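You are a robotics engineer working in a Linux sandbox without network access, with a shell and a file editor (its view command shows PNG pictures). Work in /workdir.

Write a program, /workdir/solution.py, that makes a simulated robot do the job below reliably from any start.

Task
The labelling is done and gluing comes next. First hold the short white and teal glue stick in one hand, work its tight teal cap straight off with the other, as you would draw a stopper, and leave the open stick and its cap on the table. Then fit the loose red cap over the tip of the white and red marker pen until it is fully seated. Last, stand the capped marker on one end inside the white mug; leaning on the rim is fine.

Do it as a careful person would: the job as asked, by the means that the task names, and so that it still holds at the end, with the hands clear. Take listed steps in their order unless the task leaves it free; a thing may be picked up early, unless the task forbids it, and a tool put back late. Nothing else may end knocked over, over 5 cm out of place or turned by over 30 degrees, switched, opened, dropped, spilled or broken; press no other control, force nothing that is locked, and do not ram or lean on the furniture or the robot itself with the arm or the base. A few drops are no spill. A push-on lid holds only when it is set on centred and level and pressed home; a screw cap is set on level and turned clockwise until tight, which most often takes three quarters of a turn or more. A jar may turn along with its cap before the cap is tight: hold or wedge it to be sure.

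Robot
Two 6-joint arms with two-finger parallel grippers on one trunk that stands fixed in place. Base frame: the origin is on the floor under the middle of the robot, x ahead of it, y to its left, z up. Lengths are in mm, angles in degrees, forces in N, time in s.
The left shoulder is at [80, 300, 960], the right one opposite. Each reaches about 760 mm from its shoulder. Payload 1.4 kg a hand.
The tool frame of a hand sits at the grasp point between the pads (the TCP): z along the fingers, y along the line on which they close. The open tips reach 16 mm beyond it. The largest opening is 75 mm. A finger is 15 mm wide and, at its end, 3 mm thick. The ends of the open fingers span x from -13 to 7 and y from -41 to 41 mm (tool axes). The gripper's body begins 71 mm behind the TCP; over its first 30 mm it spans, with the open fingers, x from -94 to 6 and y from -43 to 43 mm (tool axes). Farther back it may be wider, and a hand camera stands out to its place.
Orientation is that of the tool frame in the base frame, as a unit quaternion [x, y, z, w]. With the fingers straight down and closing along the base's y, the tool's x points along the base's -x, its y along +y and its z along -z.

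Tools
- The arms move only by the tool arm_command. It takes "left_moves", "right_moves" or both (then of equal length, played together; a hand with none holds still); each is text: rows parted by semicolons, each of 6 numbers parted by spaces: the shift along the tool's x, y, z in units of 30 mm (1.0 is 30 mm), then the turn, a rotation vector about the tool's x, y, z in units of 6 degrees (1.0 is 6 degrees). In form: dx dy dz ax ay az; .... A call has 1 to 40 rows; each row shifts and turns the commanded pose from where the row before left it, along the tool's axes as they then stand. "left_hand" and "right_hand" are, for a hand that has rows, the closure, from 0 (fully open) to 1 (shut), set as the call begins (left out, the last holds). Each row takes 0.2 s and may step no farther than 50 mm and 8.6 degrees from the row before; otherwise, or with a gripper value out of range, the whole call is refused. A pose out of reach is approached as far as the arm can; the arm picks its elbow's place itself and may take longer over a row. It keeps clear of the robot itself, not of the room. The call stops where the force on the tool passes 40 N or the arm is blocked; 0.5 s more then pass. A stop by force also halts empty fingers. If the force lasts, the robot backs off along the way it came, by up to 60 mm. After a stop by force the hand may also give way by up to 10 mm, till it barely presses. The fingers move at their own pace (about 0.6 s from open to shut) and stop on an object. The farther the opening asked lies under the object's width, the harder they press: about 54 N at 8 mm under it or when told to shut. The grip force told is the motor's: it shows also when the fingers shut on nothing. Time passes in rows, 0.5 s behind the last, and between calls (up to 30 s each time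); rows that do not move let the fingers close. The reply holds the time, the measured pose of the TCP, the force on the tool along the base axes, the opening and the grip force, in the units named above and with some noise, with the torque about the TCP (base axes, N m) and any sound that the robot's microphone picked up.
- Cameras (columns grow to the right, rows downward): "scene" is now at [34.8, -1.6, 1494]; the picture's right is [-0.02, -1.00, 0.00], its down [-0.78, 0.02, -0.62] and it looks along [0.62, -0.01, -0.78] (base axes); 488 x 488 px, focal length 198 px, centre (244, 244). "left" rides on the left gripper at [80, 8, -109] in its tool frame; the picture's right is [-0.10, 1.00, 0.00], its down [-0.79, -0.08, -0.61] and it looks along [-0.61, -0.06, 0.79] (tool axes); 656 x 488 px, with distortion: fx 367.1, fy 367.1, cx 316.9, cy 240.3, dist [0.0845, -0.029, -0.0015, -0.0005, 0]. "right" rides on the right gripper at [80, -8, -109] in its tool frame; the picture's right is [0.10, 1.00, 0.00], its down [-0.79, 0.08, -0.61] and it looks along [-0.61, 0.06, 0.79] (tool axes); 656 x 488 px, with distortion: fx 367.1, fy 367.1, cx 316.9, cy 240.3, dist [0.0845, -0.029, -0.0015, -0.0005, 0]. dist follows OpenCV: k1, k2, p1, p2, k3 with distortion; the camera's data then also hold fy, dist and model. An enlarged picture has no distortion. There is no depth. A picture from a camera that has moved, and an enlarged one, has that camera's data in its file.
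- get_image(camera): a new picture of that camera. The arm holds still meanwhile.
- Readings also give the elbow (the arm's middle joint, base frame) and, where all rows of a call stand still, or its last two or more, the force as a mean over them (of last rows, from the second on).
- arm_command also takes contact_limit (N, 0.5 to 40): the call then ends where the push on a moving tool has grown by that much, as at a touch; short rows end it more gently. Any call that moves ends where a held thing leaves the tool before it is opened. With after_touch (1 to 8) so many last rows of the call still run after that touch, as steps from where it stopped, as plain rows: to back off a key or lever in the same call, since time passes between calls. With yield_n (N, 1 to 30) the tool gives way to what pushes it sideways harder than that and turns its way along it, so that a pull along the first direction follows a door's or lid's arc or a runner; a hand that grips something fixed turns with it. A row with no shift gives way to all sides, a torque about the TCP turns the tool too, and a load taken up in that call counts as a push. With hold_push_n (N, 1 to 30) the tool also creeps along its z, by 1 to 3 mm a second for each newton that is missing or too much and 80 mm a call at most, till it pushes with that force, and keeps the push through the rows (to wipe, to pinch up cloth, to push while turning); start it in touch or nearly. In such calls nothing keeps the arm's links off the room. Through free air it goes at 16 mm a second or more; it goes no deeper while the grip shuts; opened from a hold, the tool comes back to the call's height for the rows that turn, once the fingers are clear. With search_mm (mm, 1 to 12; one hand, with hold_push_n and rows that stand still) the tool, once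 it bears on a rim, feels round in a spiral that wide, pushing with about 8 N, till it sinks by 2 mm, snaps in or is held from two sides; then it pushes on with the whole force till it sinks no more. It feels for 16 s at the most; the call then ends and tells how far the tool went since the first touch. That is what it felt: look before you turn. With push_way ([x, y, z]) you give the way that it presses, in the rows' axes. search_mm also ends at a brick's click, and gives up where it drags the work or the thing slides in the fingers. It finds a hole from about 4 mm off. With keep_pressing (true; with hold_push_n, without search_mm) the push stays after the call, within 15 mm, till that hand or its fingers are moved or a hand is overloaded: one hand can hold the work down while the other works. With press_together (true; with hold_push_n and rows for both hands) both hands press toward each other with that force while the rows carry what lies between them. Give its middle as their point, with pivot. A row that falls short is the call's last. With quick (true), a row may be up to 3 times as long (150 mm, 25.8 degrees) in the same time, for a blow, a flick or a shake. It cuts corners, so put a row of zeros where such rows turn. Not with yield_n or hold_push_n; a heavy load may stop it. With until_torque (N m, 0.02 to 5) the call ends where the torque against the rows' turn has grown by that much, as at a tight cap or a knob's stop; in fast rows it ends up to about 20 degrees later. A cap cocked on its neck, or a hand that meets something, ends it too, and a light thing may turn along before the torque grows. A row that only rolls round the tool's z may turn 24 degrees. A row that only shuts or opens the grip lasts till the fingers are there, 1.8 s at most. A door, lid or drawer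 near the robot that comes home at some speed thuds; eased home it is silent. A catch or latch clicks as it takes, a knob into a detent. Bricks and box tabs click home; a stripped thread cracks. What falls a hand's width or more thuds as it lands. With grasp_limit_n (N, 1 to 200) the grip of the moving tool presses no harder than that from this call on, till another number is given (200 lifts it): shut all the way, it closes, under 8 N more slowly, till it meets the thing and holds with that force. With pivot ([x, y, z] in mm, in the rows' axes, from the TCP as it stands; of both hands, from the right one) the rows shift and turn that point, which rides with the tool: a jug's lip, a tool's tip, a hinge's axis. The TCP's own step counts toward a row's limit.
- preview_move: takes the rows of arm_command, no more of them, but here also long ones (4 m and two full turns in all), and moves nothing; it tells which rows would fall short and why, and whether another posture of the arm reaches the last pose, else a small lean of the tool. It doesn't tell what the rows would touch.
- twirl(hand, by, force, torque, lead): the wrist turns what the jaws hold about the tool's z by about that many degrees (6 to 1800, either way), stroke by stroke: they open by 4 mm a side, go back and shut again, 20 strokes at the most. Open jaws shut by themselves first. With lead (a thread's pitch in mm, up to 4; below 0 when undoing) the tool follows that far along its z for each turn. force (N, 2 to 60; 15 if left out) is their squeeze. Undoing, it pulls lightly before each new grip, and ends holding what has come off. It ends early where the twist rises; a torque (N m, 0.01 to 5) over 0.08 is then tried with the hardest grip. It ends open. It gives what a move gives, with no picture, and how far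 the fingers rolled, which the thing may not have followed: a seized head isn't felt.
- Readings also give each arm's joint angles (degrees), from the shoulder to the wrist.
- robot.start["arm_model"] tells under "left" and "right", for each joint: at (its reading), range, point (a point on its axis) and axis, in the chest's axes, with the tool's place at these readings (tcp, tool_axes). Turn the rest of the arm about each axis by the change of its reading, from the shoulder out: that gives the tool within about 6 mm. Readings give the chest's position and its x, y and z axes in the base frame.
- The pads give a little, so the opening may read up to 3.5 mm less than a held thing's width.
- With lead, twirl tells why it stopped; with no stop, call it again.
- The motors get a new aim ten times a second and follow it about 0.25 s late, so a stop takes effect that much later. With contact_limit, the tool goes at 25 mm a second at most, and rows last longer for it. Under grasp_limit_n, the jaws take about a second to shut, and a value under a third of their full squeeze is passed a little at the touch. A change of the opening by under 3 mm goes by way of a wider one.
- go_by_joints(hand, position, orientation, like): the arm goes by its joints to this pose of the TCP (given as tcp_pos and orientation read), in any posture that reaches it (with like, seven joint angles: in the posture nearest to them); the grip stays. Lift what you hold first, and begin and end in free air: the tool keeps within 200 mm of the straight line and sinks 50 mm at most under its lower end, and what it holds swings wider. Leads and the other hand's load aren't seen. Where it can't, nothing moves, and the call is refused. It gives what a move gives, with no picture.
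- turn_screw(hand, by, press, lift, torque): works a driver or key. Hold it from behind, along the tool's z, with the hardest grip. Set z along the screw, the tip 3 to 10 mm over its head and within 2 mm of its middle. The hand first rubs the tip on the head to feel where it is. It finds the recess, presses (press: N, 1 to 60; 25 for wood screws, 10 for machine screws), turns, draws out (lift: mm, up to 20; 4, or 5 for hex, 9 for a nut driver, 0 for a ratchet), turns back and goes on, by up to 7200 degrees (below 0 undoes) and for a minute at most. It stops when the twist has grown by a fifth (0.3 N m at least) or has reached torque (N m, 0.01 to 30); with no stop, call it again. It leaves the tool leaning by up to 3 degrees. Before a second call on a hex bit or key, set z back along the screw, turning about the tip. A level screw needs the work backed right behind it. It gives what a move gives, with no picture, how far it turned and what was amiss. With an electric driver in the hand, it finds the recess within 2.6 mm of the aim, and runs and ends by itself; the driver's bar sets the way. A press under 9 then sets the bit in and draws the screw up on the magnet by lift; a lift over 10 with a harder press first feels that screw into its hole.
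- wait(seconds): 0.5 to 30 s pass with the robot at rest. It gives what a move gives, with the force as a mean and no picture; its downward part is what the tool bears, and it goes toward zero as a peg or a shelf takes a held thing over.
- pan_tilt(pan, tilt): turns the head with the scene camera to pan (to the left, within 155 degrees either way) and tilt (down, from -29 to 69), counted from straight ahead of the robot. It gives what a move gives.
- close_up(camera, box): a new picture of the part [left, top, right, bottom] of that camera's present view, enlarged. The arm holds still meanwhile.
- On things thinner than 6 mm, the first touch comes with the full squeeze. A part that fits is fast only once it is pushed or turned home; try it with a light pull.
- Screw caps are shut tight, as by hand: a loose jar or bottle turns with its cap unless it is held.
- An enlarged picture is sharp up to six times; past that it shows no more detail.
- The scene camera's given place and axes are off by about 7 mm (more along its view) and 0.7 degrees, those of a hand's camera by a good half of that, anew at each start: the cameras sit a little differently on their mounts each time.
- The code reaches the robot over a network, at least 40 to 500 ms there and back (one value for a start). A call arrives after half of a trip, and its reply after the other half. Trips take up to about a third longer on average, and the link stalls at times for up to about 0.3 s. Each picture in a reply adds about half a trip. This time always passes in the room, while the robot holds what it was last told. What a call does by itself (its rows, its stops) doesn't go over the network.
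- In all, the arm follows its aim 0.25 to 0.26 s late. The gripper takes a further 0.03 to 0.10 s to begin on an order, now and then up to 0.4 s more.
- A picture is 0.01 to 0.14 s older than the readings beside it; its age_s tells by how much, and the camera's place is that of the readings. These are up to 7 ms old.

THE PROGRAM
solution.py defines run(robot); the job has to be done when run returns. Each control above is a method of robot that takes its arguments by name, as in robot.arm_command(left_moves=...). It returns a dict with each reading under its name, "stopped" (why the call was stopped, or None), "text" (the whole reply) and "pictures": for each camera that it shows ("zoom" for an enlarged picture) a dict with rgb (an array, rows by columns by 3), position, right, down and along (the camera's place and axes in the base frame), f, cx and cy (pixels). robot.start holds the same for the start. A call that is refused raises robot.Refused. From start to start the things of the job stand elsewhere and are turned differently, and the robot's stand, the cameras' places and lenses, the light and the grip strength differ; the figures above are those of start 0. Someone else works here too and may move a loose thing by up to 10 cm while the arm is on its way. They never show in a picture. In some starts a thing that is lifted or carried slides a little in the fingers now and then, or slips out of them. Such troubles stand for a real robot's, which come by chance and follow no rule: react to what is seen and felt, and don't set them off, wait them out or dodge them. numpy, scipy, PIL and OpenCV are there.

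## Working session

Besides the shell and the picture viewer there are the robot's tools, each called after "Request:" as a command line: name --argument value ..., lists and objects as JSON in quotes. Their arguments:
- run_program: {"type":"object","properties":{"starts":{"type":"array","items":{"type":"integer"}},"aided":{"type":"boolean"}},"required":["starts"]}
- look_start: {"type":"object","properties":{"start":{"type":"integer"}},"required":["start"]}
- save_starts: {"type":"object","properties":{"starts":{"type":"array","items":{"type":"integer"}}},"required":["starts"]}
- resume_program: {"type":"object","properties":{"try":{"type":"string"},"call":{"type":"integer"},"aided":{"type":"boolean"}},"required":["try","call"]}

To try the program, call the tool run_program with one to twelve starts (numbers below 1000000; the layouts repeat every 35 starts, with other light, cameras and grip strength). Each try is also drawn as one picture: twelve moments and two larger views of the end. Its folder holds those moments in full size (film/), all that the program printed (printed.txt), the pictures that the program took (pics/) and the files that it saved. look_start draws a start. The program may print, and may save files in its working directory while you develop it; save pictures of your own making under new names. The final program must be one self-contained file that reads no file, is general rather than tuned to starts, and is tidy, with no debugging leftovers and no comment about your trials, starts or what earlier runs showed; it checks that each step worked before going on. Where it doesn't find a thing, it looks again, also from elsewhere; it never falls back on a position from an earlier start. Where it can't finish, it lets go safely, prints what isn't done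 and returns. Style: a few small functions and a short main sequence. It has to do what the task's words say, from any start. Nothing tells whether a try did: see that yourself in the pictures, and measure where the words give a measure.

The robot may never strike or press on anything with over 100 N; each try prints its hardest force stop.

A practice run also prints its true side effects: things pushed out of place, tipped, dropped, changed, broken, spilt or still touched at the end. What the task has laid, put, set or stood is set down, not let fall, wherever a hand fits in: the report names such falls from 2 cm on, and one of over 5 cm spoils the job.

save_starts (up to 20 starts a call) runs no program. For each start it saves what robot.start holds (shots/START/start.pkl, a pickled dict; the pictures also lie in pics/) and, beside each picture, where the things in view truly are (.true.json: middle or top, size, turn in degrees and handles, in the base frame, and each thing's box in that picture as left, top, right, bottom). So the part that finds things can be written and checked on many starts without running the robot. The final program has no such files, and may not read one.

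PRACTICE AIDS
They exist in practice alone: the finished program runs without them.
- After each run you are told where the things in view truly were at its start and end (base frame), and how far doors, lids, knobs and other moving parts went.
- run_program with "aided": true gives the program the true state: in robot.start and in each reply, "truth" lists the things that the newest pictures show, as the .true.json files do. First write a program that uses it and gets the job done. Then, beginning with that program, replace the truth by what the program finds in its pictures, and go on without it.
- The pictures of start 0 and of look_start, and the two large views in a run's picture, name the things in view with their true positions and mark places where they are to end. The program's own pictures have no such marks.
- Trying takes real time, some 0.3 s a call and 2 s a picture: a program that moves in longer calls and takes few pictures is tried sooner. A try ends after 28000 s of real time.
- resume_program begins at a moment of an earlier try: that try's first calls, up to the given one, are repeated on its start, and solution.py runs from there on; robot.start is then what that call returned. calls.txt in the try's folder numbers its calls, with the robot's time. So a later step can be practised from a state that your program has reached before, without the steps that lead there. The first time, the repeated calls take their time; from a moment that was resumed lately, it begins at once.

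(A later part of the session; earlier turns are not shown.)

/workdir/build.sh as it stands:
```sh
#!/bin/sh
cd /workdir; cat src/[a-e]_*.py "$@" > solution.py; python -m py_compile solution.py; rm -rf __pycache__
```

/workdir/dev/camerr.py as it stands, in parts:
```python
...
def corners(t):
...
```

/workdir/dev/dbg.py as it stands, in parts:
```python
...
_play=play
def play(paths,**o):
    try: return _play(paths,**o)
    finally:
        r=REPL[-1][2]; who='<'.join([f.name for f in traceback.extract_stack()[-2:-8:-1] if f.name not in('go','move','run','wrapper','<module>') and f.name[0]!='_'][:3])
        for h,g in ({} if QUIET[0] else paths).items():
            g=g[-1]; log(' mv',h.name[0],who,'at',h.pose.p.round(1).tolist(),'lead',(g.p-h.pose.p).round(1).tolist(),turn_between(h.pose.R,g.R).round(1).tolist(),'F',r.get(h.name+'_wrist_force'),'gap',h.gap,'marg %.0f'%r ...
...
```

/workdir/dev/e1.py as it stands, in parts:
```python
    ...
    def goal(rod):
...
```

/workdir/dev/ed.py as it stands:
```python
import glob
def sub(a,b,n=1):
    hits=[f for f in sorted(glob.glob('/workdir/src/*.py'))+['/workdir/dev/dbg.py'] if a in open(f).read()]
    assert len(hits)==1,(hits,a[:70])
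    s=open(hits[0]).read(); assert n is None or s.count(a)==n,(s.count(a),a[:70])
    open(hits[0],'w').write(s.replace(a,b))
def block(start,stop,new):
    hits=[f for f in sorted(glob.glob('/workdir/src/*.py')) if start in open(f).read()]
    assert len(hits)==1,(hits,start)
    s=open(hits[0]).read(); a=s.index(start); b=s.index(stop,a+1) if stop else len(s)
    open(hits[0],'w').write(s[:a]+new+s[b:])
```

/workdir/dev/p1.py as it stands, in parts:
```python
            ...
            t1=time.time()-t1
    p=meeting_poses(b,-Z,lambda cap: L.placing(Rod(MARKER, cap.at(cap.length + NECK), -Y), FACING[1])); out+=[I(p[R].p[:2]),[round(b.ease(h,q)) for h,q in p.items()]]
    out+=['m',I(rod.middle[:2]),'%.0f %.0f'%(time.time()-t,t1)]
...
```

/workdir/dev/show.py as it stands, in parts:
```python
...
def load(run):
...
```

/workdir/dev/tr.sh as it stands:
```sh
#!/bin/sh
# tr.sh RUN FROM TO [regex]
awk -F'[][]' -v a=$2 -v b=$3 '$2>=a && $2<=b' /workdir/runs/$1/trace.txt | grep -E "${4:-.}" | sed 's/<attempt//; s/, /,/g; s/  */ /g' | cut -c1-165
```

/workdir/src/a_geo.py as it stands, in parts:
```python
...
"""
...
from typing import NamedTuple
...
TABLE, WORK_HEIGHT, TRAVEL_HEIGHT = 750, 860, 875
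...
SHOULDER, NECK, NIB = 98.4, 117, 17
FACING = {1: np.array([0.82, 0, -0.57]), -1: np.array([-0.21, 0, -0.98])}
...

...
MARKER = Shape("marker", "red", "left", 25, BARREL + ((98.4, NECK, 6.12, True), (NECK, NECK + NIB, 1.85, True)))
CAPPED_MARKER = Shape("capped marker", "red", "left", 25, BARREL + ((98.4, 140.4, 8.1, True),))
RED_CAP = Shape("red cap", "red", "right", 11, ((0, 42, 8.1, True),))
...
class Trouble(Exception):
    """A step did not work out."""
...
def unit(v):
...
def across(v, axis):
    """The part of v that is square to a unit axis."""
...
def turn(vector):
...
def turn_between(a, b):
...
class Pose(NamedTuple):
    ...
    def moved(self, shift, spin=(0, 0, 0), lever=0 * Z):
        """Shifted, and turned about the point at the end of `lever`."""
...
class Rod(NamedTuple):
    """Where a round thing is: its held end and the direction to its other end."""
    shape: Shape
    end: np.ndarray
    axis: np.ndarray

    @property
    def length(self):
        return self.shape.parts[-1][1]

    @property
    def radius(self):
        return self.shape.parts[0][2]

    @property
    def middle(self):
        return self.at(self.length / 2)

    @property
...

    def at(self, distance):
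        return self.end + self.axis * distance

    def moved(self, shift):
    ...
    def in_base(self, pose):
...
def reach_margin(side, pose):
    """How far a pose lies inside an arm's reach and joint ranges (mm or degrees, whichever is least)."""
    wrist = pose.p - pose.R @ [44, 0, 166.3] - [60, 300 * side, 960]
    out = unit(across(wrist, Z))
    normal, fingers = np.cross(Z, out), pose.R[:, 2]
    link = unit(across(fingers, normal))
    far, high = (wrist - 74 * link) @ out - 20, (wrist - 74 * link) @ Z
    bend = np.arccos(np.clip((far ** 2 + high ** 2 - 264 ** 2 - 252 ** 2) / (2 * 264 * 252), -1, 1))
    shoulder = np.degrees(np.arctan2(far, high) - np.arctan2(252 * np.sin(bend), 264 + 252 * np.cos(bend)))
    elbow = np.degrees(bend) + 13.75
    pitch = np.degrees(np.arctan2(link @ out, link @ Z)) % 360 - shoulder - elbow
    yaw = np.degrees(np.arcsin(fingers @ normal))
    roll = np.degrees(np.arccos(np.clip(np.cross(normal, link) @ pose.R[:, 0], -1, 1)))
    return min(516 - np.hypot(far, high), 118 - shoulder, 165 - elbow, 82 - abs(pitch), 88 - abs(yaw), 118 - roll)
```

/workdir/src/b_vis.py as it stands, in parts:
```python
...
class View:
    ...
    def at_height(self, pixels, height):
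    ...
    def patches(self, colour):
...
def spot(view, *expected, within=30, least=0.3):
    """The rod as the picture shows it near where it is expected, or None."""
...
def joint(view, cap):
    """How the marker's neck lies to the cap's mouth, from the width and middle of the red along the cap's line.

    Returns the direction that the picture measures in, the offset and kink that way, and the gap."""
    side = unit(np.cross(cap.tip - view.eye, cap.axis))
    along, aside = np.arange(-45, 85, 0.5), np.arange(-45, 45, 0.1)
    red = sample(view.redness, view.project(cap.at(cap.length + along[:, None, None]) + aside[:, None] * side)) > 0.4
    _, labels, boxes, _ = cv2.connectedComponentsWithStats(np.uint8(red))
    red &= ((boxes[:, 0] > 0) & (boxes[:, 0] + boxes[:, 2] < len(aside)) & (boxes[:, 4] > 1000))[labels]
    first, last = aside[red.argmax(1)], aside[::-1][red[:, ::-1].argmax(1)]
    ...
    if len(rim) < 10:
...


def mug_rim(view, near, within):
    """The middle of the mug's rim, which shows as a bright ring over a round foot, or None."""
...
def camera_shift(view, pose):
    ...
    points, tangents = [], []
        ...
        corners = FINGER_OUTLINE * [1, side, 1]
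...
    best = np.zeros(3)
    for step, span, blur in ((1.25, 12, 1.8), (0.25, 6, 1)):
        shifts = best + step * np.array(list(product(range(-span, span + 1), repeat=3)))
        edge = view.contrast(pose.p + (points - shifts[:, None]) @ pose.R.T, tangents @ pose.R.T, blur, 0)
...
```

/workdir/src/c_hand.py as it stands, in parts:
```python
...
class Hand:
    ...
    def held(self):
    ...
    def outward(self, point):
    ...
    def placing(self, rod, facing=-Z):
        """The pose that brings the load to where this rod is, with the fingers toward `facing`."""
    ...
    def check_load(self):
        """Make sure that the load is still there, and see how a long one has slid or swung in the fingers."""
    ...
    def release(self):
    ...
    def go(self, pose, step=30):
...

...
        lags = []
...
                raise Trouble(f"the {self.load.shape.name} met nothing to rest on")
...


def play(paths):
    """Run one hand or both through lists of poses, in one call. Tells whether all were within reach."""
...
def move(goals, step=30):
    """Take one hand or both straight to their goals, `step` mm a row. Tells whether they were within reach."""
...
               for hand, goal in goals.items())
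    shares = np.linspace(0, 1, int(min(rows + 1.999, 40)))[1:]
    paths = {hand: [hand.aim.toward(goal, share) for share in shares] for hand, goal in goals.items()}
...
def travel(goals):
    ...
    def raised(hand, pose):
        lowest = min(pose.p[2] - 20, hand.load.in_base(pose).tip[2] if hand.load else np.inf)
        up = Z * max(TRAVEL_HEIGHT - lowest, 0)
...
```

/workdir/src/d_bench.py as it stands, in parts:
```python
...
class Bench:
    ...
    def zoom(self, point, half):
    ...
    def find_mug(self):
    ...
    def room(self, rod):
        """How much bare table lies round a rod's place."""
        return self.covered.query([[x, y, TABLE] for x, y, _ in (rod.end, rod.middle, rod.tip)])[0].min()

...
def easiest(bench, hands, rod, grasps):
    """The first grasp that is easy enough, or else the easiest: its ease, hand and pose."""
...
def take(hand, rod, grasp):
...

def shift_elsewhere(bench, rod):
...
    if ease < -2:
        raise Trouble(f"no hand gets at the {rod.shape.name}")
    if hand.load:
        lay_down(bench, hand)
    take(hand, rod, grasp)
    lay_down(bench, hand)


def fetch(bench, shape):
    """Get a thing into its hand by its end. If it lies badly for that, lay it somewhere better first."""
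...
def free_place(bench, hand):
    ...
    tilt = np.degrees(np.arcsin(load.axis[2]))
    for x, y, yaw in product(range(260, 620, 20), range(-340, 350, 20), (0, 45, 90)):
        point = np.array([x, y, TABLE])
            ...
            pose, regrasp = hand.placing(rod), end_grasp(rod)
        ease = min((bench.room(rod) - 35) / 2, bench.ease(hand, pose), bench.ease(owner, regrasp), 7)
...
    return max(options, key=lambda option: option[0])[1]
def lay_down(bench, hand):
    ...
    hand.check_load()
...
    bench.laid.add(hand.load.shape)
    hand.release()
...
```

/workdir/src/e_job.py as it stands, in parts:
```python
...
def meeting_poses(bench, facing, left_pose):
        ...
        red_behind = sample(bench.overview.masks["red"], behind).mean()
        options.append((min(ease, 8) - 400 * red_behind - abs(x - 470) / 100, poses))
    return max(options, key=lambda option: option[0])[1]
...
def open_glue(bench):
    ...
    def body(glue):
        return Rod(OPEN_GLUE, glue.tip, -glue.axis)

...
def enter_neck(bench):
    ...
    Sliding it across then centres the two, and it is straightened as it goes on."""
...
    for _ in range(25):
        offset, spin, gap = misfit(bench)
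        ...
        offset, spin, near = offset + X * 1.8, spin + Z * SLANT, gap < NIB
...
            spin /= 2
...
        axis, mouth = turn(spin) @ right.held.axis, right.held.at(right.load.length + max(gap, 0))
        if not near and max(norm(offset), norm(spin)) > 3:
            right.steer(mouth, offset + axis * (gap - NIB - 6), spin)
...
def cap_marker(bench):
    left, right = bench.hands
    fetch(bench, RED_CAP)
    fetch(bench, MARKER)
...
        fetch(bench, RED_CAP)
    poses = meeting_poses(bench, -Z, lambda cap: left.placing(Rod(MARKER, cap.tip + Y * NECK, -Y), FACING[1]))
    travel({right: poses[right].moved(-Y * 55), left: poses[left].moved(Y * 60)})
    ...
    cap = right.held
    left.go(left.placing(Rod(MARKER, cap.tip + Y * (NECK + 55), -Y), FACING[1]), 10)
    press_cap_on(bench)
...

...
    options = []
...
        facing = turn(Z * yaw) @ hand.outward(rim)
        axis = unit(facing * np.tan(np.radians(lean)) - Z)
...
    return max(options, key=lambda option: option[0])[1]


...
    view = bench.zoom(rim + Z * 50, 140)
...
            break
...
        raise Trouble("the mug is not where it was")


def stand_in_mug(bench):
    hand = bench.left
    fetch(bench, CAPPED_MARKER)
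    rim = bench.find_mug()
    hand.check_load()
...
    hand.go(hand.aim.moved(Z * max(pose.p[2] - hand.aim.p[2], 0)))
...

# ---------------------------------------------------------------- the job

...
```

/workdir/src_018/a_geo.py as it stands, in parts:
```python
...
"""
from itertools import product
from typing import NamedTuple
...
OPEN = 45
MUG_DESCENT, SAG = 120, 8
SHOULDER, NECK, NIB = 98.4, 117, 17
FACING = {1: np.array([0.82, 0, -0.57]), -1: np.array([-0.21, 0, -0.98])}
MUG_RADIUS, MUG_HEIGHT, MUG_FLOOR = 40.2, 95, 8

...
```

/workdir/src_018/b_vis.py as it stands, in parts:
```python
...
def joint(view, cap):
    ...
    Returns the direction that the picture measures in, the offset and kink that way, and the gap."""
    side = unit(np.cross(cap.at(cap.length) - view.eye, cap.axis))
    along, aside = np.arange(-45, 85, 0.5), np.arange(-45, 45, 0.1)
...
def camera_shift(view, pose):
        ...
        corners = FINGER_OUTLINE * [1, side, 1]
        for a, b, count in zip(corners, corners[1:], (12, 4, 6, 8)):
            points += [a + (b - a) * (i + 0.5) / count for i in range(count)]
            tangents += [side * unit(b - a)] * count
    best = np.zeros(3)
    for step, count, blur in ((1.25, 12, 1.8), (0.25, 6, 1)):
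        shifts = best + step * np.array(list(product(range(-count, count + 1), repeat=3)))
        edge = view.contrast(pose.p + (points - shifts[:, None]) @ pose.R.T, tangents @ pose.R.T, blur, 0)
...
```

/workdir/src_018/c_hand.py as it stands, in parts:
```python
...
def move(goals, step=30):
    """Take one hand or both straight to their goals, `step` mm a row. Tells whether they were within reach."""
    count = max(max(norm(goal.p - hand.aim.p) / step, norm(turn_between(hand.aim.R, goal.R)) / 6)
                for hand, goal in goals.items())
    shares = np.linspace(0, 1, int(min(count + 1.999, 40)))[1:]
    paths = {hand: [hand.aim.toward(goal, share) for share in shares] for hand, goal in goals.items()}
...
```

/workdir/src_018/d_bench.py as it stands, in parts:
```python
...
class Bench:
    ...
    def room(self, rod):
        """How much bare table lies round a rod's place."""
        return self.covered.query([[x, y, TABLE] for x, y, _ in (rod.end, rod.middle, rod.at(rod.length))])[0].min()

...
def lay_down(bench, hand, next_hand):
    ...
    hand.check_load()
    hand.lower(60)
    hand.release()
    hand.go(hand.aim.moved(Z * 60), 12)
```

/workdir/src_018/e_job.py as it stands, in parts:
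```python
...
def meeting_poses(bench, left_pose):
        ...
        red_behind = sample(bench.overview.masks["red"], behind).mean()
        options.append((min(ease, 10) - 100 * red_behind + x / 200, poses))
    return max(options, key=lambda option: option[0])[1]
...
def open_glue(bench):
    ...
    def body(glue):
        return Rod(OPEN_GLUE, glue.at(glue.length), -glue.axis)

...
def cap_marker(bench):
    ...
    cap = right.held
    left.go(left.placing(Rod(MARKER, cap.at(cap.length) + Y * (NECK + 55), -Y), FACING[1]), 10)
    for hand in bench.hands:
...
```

```bash
cd /workdir && export PYTHONPATH=$PYTHONPATH:dev && python - <<'E'
from ed import *
sub("""165 - elbow,
               88 - abs(pitch) - abs(yaw) / 5, 88""","""165 - elbow, 82 - abs(pitch), 88""")
sub('''    def at(self, distance):''','''    @property
    def tip(self):
        return self.at(self.length)

    def at(self, distance):''')
sub("hand.load.in_base(pose).at(hand.load.length)[2]","hand.load.in_base(pose).tip[2]")
sub("(rod.end, rod.middle, rod.at(rod.length))","(rod.end, rod.middle, rod.tip)")
sub("glue.at(glue.length)","glue.tip")
sub("np.cross(cap.at(cap.length) - view.eye","np.cross(cap.tip - view.eye")
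sub("cap.at(cap.length) + Y * (NECK + 55)","cap.tip + Y * (NECK + 55)")
sub("cap.at(cap.length + NECK)","cap.tip + Y * NECK")
block("    def lower(","def play(",'''    def lower(self, lag):
        """Lower the load until it rests on something, which shows when the arm falls behind by `lag`."""
        lags = []
        while not lags or lags[-1] < min(lags[-6:]) + lag:
            if len(lags) > 20:
                raise Trouble(f"the {self.load.shape.name} met nothing to rest on")
            self.go(self.aim.moved(-Z * 4))
            lags.append(self.pose.p[2] - self.aim.p[2])
        self.go(self.aim.moved(Z * lag))


''')
sub("    hand.lower(60)\n","    hand.lower(8)\n")
# lay-down places
sub("range(-340, 350, 20), (0, 18, 50, 90))","range(-340, 350, 20), (0, 45, 90))")
sub("bench.ease(owner, regrasp), 10)","bench.ease(owner, regrasp), 7)")
sub("""        options.append((ease - norm(point - near) / 30 - yaw / 20 - 8 * (keep and yaw > 30), pose))""",
"""        options.append((ease - (norm(point - near) / 100) ** 2 - yaw / (4 if keep else 20), pose))""")
block("def shift_elsewhere(","def fetch(",'''def shift_elsewhere(bench, rod):
    """Pick a thing up with a hand that gets at it, a free one if possible, and lay it where it should be."""
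    ease, hand, grasp = easiest(bench, sorted(bench.hands, key=lambda hand: bool(hand.load)), rod, plain_grasps)
    if ease < -2:
        raise Trouble(f"no hand gets at the {rod.shape.name}")
    if hand.load:
        lay_down(bench, hand)
    take(hand, rod, grasp)
    lay_down(bench, hand)


''')
sub("""    fetch(bench, RED_CAP)
    fetch(bench, MARKER)
""","""    fetch(bench, RED_CAP)
    fetch(bench, MARKER)
    if not right.load:
        fetch(bench, RED_CAP)
""")
sub("""    right, near = bench.right, False
""","""    (left, right), near = bench.hands, False
""")
sub("""        axis, mouth = turn(spin)""","""        if not near and norm(spin) > 10:
            spin /= 2
            left.go(left.aim.moved(0, -spin, left.held.at(NECK) - left.pose.p))
        axis, mouth = turn(spin)""")
sub("if gap > NIB and max(norm(offset)","if not near and max(norm(offset)")
sub("+ x / 200, poses))","- abs(x - 470) / 100, poses))")
block("def over_mug(","# ---------------------------------------------------------------- the job",'''def over_mug(hand, rim):
    """The most upright pose that holds the marker, cap down, over the mug and from which it can be lowered in."""
    options = []
    for lean, yaw in product(range(0, 30, 3), (0, -15, 15)):
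        facing = turn(Z * yaw) @ hand.outward(rim)
        axis = unit(facing * np.tan(np.radians(lean)) - Z)
        pose = hand.placing(Rod(CAPPED_MARKER, rim + Z * 40 - axis * hand.load.length, axis), facing)
        inside = pose.moved(across(axis, Z) * MUG_DEPTH / 2 - Z * (MUG_DEPTH + 40))
        options.append((min(reach_margin(hand.side, pose), reach_margin(hand.side, inside), 12), pose))
    return max(options, key=lambda option: option[0])[1]


def lower_into_mug(bench, hand, rim):
    """Lead the marker's tip through the middle of the rim and down on to the mug's floor."""
    view = bench.zoom(rim + Z * 50, 140)
    rim, marker = mug_rim(view, rim, 15), spot(view, hand.held, within=60)
    if rim is None or not marker:
        raise Trouble("the marker does not show over the mug")
    error = marker.tip - hand.held.tip
    for step in count():
        tip = hand.held.tip + error
        depth = rim[2] - tip[2]
        if depth > MUG_DEPTH - 32:
            break
        if step > 25 or hand.pose.p[2] - hand.aim.p[2] > 32:
            raise Trouble("the marker does not go down into the mug")
        miss = across(rim + hand.held.axis * max(depth, 0) * 0.8 - tip, Z)
        hand.go(hand.aim.moved(0.8 * miss - Z * 12 * (depth > 0 or norm(miss) < 6)), 6)
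    hand.lower(12)
    seen = mug_rim(bench.zoom(rim, 200), rim, 110)
    if seen is not None and norm(seen - rim) > 30:
        raise Trouble("the mug is not where it was")


def stand_in_mug(bench):
    hand = bench.left
    fetch(bench, CAPPED_MARKER)
    rim = bench.find_mug()
    hand.check_load()
    pose = over_mug(hand, rim)
    hand.go(hand.aim.moved(Z * max(pose.p[2] - hand.aim.p[2], 0)))
    hand.go(pose)
    hand.check_load()
    lower_into_mug(bench, hand, rim)
    hand.release()
    hand.go(hand.aim.moved(-hand.pose.R[:, 2] * 100), 10)
    rim = bench.find_mug()
    view = bench.zoom(rim + Z * 50, 140)
    ends = [view.at_height(patch, TABLE + 135) - rim for patch in view.patches("red")]
    if not any(norm(end[:, :2], axis=1).max() < 85 for end in ends):
        raise Trouble("the marker does not show in the mug")


''')
sub("from itertools import product","from itertools import count, product")
sub("MUG_DESCENT, SAG = 120, 8\n","")
sub("MUG_RADIUS, MUG_HEIGHT, MUG_FLOOR = 40.2, 95, 8","MUG_RADIUS, MUG_HEIGHT, MUG_DEPTH = 40.2, 95, 87")
sub("""    count = max(max(norm(goal.p - hand.aim.p) / step, norm(turn_between(hand.aim.R, goal.R)) / 6)
                for hand""","""    rows = max(max(norm(goal.p - hand.aim.p) / step, norm(turn_between(hand.aim.R, goal.R)) / 6)
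               for hand""")
sub("int(min(count + 1.999, 40))","int(min(rows + 1.999, 40))")
sub("""        for a, b, count in zip(corners, corners[1:], (12, 4, 6, 8)):
            points += [a + (b - a) * (i + 0.5) / count for i in range(count)]
            tangents += [side * unit(b - a)] * count""","""        for a, b, number in zip(corners, corners[1:], (12, 4, 6, 8)):
            points += [a + (b - a) * (i + 0.5) / number for i in range(number)]
            tangents += [side * unit(b - a)] * number""")
sub("for step, count, blur in","for step, span, blur in")
sub("range(-count, count + 1)","range(-span, span + 1)")
E
./build.sh dev/dbg.py
```

```text
(no output)
```

Request:
run_program --starts '[7,29,13,46]' --aided true

```text
start 7: the program ran to its end; ended at 648 s after 442 calls; force stops 0; side effects: none; picture: runs/023_start7/film.png
truly, at the start (base frame, mm): glue stick middle [530.0, -91.0, 760.0], turned 0.0 degrees; marker pen middle [531.0, 53.0, 758.0], turned 0.0 degrees; mug middle [748.0, -15.0, 797.0], turned -103.0 degrees; glue stick cap middle [530.0, -124.0, 760.0], turned 0.0 degrees; rechargeable cell middle [679.0, 360.0, 760.0], turned -90.0 degrees; rechargeable cell middle [713.0, 360.0, 760.0], turned 90.0 degrees; marker pen cap middle [610.0, 40.0, 771.0], turned -90.0 degrees; obstacle block middle [710.0, -152.0, 795.0], turned 0.0 degrees; cell tray middle [730.0, 360.0, 755.0], turned -90.0 degrees; rechargeable cell middle [747.0, 360.0, 760.0], turned -90.0 degrees; left robot wheel middle [671.0, -544.0, 779.0], turned to -0.0 degrees (shut 0.0, open 360.0); rechargeable cell middle [781.0, 360.0, 760.0], turned 90.0 degrees; wheeled robot middle [690.0, -597.0, 814.0], turned -140.0 degrees
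truly, at the end (base frame, mm): glue stick middle [460.0, 39.0, 761.0], turned 0.0 degrees; marker pen middle [744.0, 8.0, 823.0], turned -86.0 degrees; mug middle [749.0, -17.0, 797.0], turned -105.0 degrees; rechargeable cell middle [679.0, 360.0, 760.0], turned -90.0 degrees; left robot wheel middle [671.0, -544.0, 779.0], turned to -0.0 degrees (shut 0.0, open 360.0); rechargeable cell middle [713.0, 360.0, 760.0], turned 90.0 degrees; glue stick cap middle [544.0, -108.0, 760.0], turned -4.0 degrees; wheeled robot middle [690.0, -597.0, 814.0], turned -140.0 degrees; cell tray middle [730.0, 360.0, 755.0], turned -90.0 degrees; robot power switch middle [706.0, -607.0, 846.0], slid to 7.0 (shut 0.0, open 7.0); rechargeable cell middle [747.0, 360.0, 760.0], turned -90.0 degrees; obstacle block middle [710.0, -152.0, 795.0], turned 0.0 degrees; rechargeable cell middle [781.0, 360.0, 760.0], turned 90.0 degrees; scale middle [755.0, 565.0, 759.0], turned -90.0 degrees
truly, parts that move: left robot wheel turns from 0 (shut) to 360 (open) degrees: -0 at the start, -0 to -0 on the way, -0 at the end; scale tare button slides from 0 (shut) to 2 (open) mm: -0 at the start, -0 to -0 on the way, -0 at the end; right robot wheel turns from 0 (shut) to 360 (open) degrees: -0 at the start, -0 to -0 on the way, -0 at the end; robot power switch slides from 0 (shut) to 7 (open) mm: 7 at the start, 7 to 7 on the way, 7 at the end
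[316] Trouble: the red cap did not snap home
[442] Done.

start 29: the program ran to its end; ended at 497 s after 384 calls; force stops 0; side effects: none; picture: runs/023_start29/film.png
truly, at the start (base frame, mm): glue stick middle [480.0, -191.0, 760.0], turned 0.0 degrees; marker pen middle [481.0, -47.0, 758.0], turned 0.0 degrees; mug middle [775.0, -47.0, 797.0], turned -72.0 degrees; scale tare button middle [619.0, 410.0, 769.0], slid to -0.0 (shut 0.0, open 2.0); rechargeable cell middle [629.0, 260.0, 760.0], turned -90.0 degrees
truly, at the end (base frame, mm): glue stick middle [420.0, 39.0, 760.0], turned -1.0 degrees; marker pen middle [752.0, -24.0, 827.0], turned 159.0 degrees; mug middle [775.0, -47.0, 797.0], turned -72.0 degrees; glue stick cap middle [480.0, -178.0, 760.0], turned -1.0 degrees; obstacle block middle [660.0, -252.0, 795.0], turned 0.0 degrees; rechargeable cell middle [629.0, 260.0, 760.0], turned -90.0 degrees; rechargeable cell middle [663.0, 260.0, 760.0], turned 90.0 degrees; scale middle [705.0, 465.0, 759.0], turned -90.0 degrees; cell tray middle [680.0, 260.0, 755.0], turned -90.0 degrees; rechargeable cell middle [697.0, 260.0, 760.0], turned -90.0 degrees; left robot wheel middle [621.0, -644.0, 779.0], turned to -0.0 degrees (shut 0.0, open 360.0); wheeled robot middle [640.0, -697.0, 814.0], turned -140.0 degrees; blue usb stick middle [799.0, -236.0, 754.0], turned -174.0 degrees
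truly, parts that move: scale tare button slides from 0 (shut) to 2 (open) mm: -0 at the start, -0 to -0 on the way, -0 at the end; left robot wheel turns from 0 (shut) to 360 (open) degrees: -0 at the start, -0 to -0 on the way, -0 at the end; test button slides from 0 (shut) to 2 (open) mm: -0 at the start, -0 to -0 on the way, -0 at the end; cell tester bay spring contact slides from 0 (shut) to 4 (open) mm: -0 at the start, -0 to -0 on the way, -0 at the end
[149] Trouble: the marker is not where it was
[384] Done.

start 13: the program ran to its end; ended at 460 s after 329 calls; force stops 0; side effects: none; picture: runs/023_start13/film.png
truly, at the start (base frame, mm): glue stick middle [480.0, 9.0, 760.0], turned 0.0 degrees; marker pen middle [481.0, 153.0, 758.0], turned 0.0 degrees; mug middle [812.0, 198.0, 797.0], turned -175.0 degrees; glue stick cap middle [480.0, -24.0, 760.0], turned 0.0 degrees; wheeled robot middle [640.0, -497.0, 814.0], turned -140.0 degrees; robot power switch middle [656.0, -507.0, 846.0], slid to 7.0 (shut 0.0, open 7.0); obstacle block middle [660.0, -52.0, 795.0], turned 0.0 degrees; marker pen cap middle [560.0, 140.0, 771.0], turned -90.0 degrees
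truly, at the end (base frame, mm): glue stick middle [402.0, 54.0, 761.0], turned -1.0 degrees; marker pen middle [813.0, 197.0, 826.0], turned -85.0 degrees; mug middle [812.0, 198.0, 797.0], turned -174.0 degrees; left robot wheel middle [621.0, -444.0, 779.0], turned to -0.0 degrees (shut 0.0, open 360.0); wheeled robot middle [640.0, -497.0, 814.0], turned -140.0 degrees; rechargeable cell middle [629.0, 460.0, 760.0], turned -90.0 degrees; rechargeable cell middle [663.0, 460.0, 760.0], turned 90.0 degrees; cell tray middle [680.0, 460.0, 755.0], turned -90.0 degrees; rechargeable cell middle [697.0, 460.0, 760.0], turned -90.0 degrees; rechargeable cell middle [731.0, 460.0, 760.0], turned 90.0 degrees; glue stick cap middle [485.0, -47.0, 760.0], turned 0.0 degrees; obstacle block middle [660.0, -52.0, 795.0], turned 0.0 degrees; scale middle [705.0, 665.0, 759.0], turned -90.0 degrees
truly, parts that move: robot power switch slides from 0 (shut) to 7 (open) mm: 7 at the start, 7 to 7 on the way, 7 at the end; scale tare button slides from 0 (shut) to 2 (open) mm: -0 at the start, -0 to -0 on the way, -0 at the end; left robot wheel turns from 0 (shut) to 360 (open) degrees: -0 at the start, -0 to -0 on the way, -0 at the end; cell tester bay spring contact slides from 0 (shut) to 4 (open) mm: -0 at the start, -0 to -0 on the way, -0 at the end; test button slides from 0 (shut) to 2 (open) mm: -0 at the start, -0 to -0 on the way, -0 at the end; right charger bay spring contact slides from 0 (shut) to 4 (open) mm: -0 at the start, -0 to -0 on the way, -0 at the end; left charger bay spring contact slides from 0 (shut) to 4 (open) mm: -0 at the start, -0 to -0 on the way, -0 at the end; servo tester switch slides from 0 (shut) to 9 (open) mm: 0 at the start, 0 to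 0 on the way, 0 at the end
[329] Done.

start 46: the program ran to its end; ended at 395 s after 329 calls; force stops 0; side effects: none; picture: runs/023_start46/film.png
truly, at the start (base frame, mm): glue stick middle [380.0, -91.0, 760.0], turned 0.0 degrees; marker pen middle [381.0, 53.0, 758.0], turned 0.0 degrees; mug middle [645.0, -6.0, 797.0], turned -70.0 degrees; rechargeable cell middle [529.0, 360.0, 760.0], turned -90.0 degrees; glue stick cap middle [380.0, -124.0, 760.0], turned 0.0 degrees; rechargeable cell middle [563.0, 360.0, 760.0], turned 90.0 degrees; cell tray middle [580.0, 360.0, 755.0], turned -90.0 degrees; obstacle block middle [560.0, -152.0, 795.0], turned 0.0 degrees; rechargeable cell middle [597.0, 360.0, 760.0], turned -90.0 degrees; scale tare button middle [519.0, 510.0, 769.0], slid to -0.0 (shut 0.0, open 2.0); rechargeable cell middle [631.0, 360.0, 760.0], turned 90.0 degrees; marker pen cap middle [460.0, 40.0, 771.0], turned -90.0 degrees; left robot wheel middle [521.0, -544.0, 779.0], turned to -0.0 degrees (shut 0.0, open 360.0); wheeled robot middle [540.0, -597.0, 814.0], turned -140.0 degrees; scale middle [605.0, 565.0, 759.0], turned -90.0 degrees; blue usb stick middle [699.0, -136.0, 754.0], turned -174.0 degrees
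truly, at the end (base frame, mm): glue stick middle [320.0, 65.0, 761.0], turned -5.0 degrees; marker pen middle [622.0, 16.0, 826.0], turned -104.0 degrees; mug middle [645.0, -6.0, 797.0], turned -70.0 degrees; rechargeable cell middle [529.0, 360.0, 760.0], turned -90.0 degrees; rechargeable cell middle [563.0, 360.0, 760.0], turned 90.0 degrees; cell tray middle [580.0, 360.0, 755.0], turned -90.0 degrees; left robot wheel middle [521.0, -544.0, 779.0], turned to -0.0 degrees (shut 0.0, open 360.0); rechargeable cell middle [597.0, 360.0, 760.0], turned -90.0 degrees; rechargeable cell middle [631.0, 360.0, 760.0], turned 90.0 degrees; wheeled robot middle [540.0, -597.0, 814.0], turned -140.0 degrees; scale middle [605.0, 565.0, 759.0], turned -90.0 degrees; obstacle block middle [560.0, -152.0, 795.0], turned 0.0 degrees; glue stick cap middle [385.0, -96.0, 760.0], turned 0.0 degrees; cell tester middle [768.0, 345.0, 764.0], turned -84.0 degrees; blue usb stick middle [699.0, -136.0, 754.0], turned -174.0 degrees; cross screwdriver middle [815.0, 475.0, 765.0], turned -10.0 degrees
truly, parts that move: scale tare button slides from 0 (shut) to 2 (open) mm: -0 at the start, -0 to -0 on the way, -0 at the end; left robot wheel turns from 0 (shut) to 360 (open) degrees: -0 at the start, -0 to -0 on the way, -0 at the end; test button slides from 0 (shut) to 2 (open) mm: -0 at the start, -0 to -0 on the way, -0 at the end; cell tester bay spring contact slides from 0 (shut) to 4 (open) mm: -0 at the start, -0 to -0 on the way, -0 at the end; trackpad slides from 0 (shut) to 1 (open) mm: -0 at the start, -0 to -0 on the way, -0 at the end; right charger bay spring contact slides from 0 (shut) to 4 (open) mm: -0 at the start, -0 to -0 on the way, -0 at the end; left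 charger bay spring contact slides from 0 (shut) to 4 (open) mm: -0 at the start, -0 to -0 on the way, -0 at the end
[329] Done.
```

```bash
cd /workdir && export PYTHONPATH=$PYTHONPATH:dev && cp -r src src_023 && dev/tr.sh 023_start7 200 296 'MISFIT|mv r enter' | tail -4 | cut -c1-120; dev/tr.sh 023_start7 290 319 'mv|EXTRA|STRAIN|MISFIT' | awk 'NR%10<2 || NR>40 || /EXTRA/' | sed 's/strain[^ ]*//' | cut -c1-120; python dev/show.py runs/023_start7 -1 runs/023_start29 -1 runs/023_start13 -1 runs/023_start46 -1; python - <<'E'
from PIL import Image
im=Image.open('v/m.png'); im.resize((im.width*5//10,im.height*5//10)).save('v/m.png')
E
```

```text
[252] MISFIT off [ 1.18 -0.63 10.46] spin [-5.58 -0.07 -7.84] gap -0.6
[265] MISFIT off [ 1.3 0.52 10.56] spin [-0.7 -0.31 -6.36] gap 1.4
[276] MISFIT off [ 1.87 0.72 10.18] spin [-2.53 -0.62 -7.04] gap -1.1
[294] MISFIT off [ 2.08 1.3 10.04] spin [-0.9 -0.91 -7.57] gap -7.1
[294] MISFIT off [ 2.08 1.3 10.04] spin [-0.9 -0.91 -7.57] gap -7.1
[300] mv l  at [532.8,15.8,884.6] lead [-15.0,-7.7,-27.6] [3.3,3.6,-2.4] F [-4.9,5.1,2.4] gap 15.7 marg 13
[300] mv r  at [521.5,-93.8,900.7] lead [-6.7,21.1,23.5] [4.6,-1.3,2.3] F [6.0,-4.1,-2.8] gap 16.2 marg 19
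[305] mv l  at [535.2,16.7,883.2] lead [-21.0,-23.1,-15.8] [1.3,1.9,-5.7] F [-4.8,7.8,3.7] gap 15.7 marg 13
[305] mv r  at [519.6,-89.4,903.3] lead [-11.5,32.0,28.1] [6.1,-1.2,4.0] F [-2.7,-8.1,-5.0] gap 16.2 marg 20
[310] mv l  at [536.3,13.6,882.8] lead [-28.0,-35.6,-14.4] [1.5,1.5,-7.0] F [-5.2,13.7,3.2] gap 15.7 marg 13
[310] mv r  at [521.3,-88.8,902.7] lead [-22.1,45.4,26.5] [8.4,0.8,5.4] F [-0.1,-11.7,-2.5] gap 16.2 marg 20
[315] mv l  at [536.6,12.2,880.2] lead [-33.0,-47.9,6.0] [-1.7,-1.2,-10.5] F [-5.8,14.5,3.7] gap 15.7 marg 12
[315] mv r  at [518.6,-86.7,901.5] lead [-27.2,59.2,42.4] [10.9,-0.5,7.2] F [-0.9,-15.9,-4.1] gap 16.2 marg 21
[315] STRAIN False
[316] mv l press_cap_on<cap_marker<works at [539.8,16.4,879.9] lead [-3.2,-4.2,0.3] [-0.2,0.1,-1.0] F [-1.6,0.6,1.5] gap
[316] mv r press_cap_on<cap_marker<works at [520.4,-93.4,899.0] lead [-1.8,6.7,2.5] [0.9,-0.2,0.8] F [3.7,-1.9,1.1] gap 
[318] mv l recover<works at [540.5,17.7,880.0] lead [-0.7,-1.3,-0.2] [-0.1,0.0,-0.3] F [0.8,0.2,-0.3] gap 15.7 marg 11
[318] mv r recover<works at [520.2,-94.2,898.7] lead [0.1,0.9,0.3] [0.0,-0.1,0.3] F [1.8,-1.1,1.4] gap 16.2 marg 21
[319] mv l recover<works at [539.8,66.8,871.1] lead [0.0,-0.4,8.7] [-0.3,-1.3,-0.5] F [4.5,-1.8,-3.9] gap 15.7 marg 14
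[319] mv r recover<works at [518.5,-140.6,900.6] lead [1.8,-2.7,-1.6] [0.1,0.1,0.0] F [-7.0,1.0,-0.3] gap 16.2 marg 15
```

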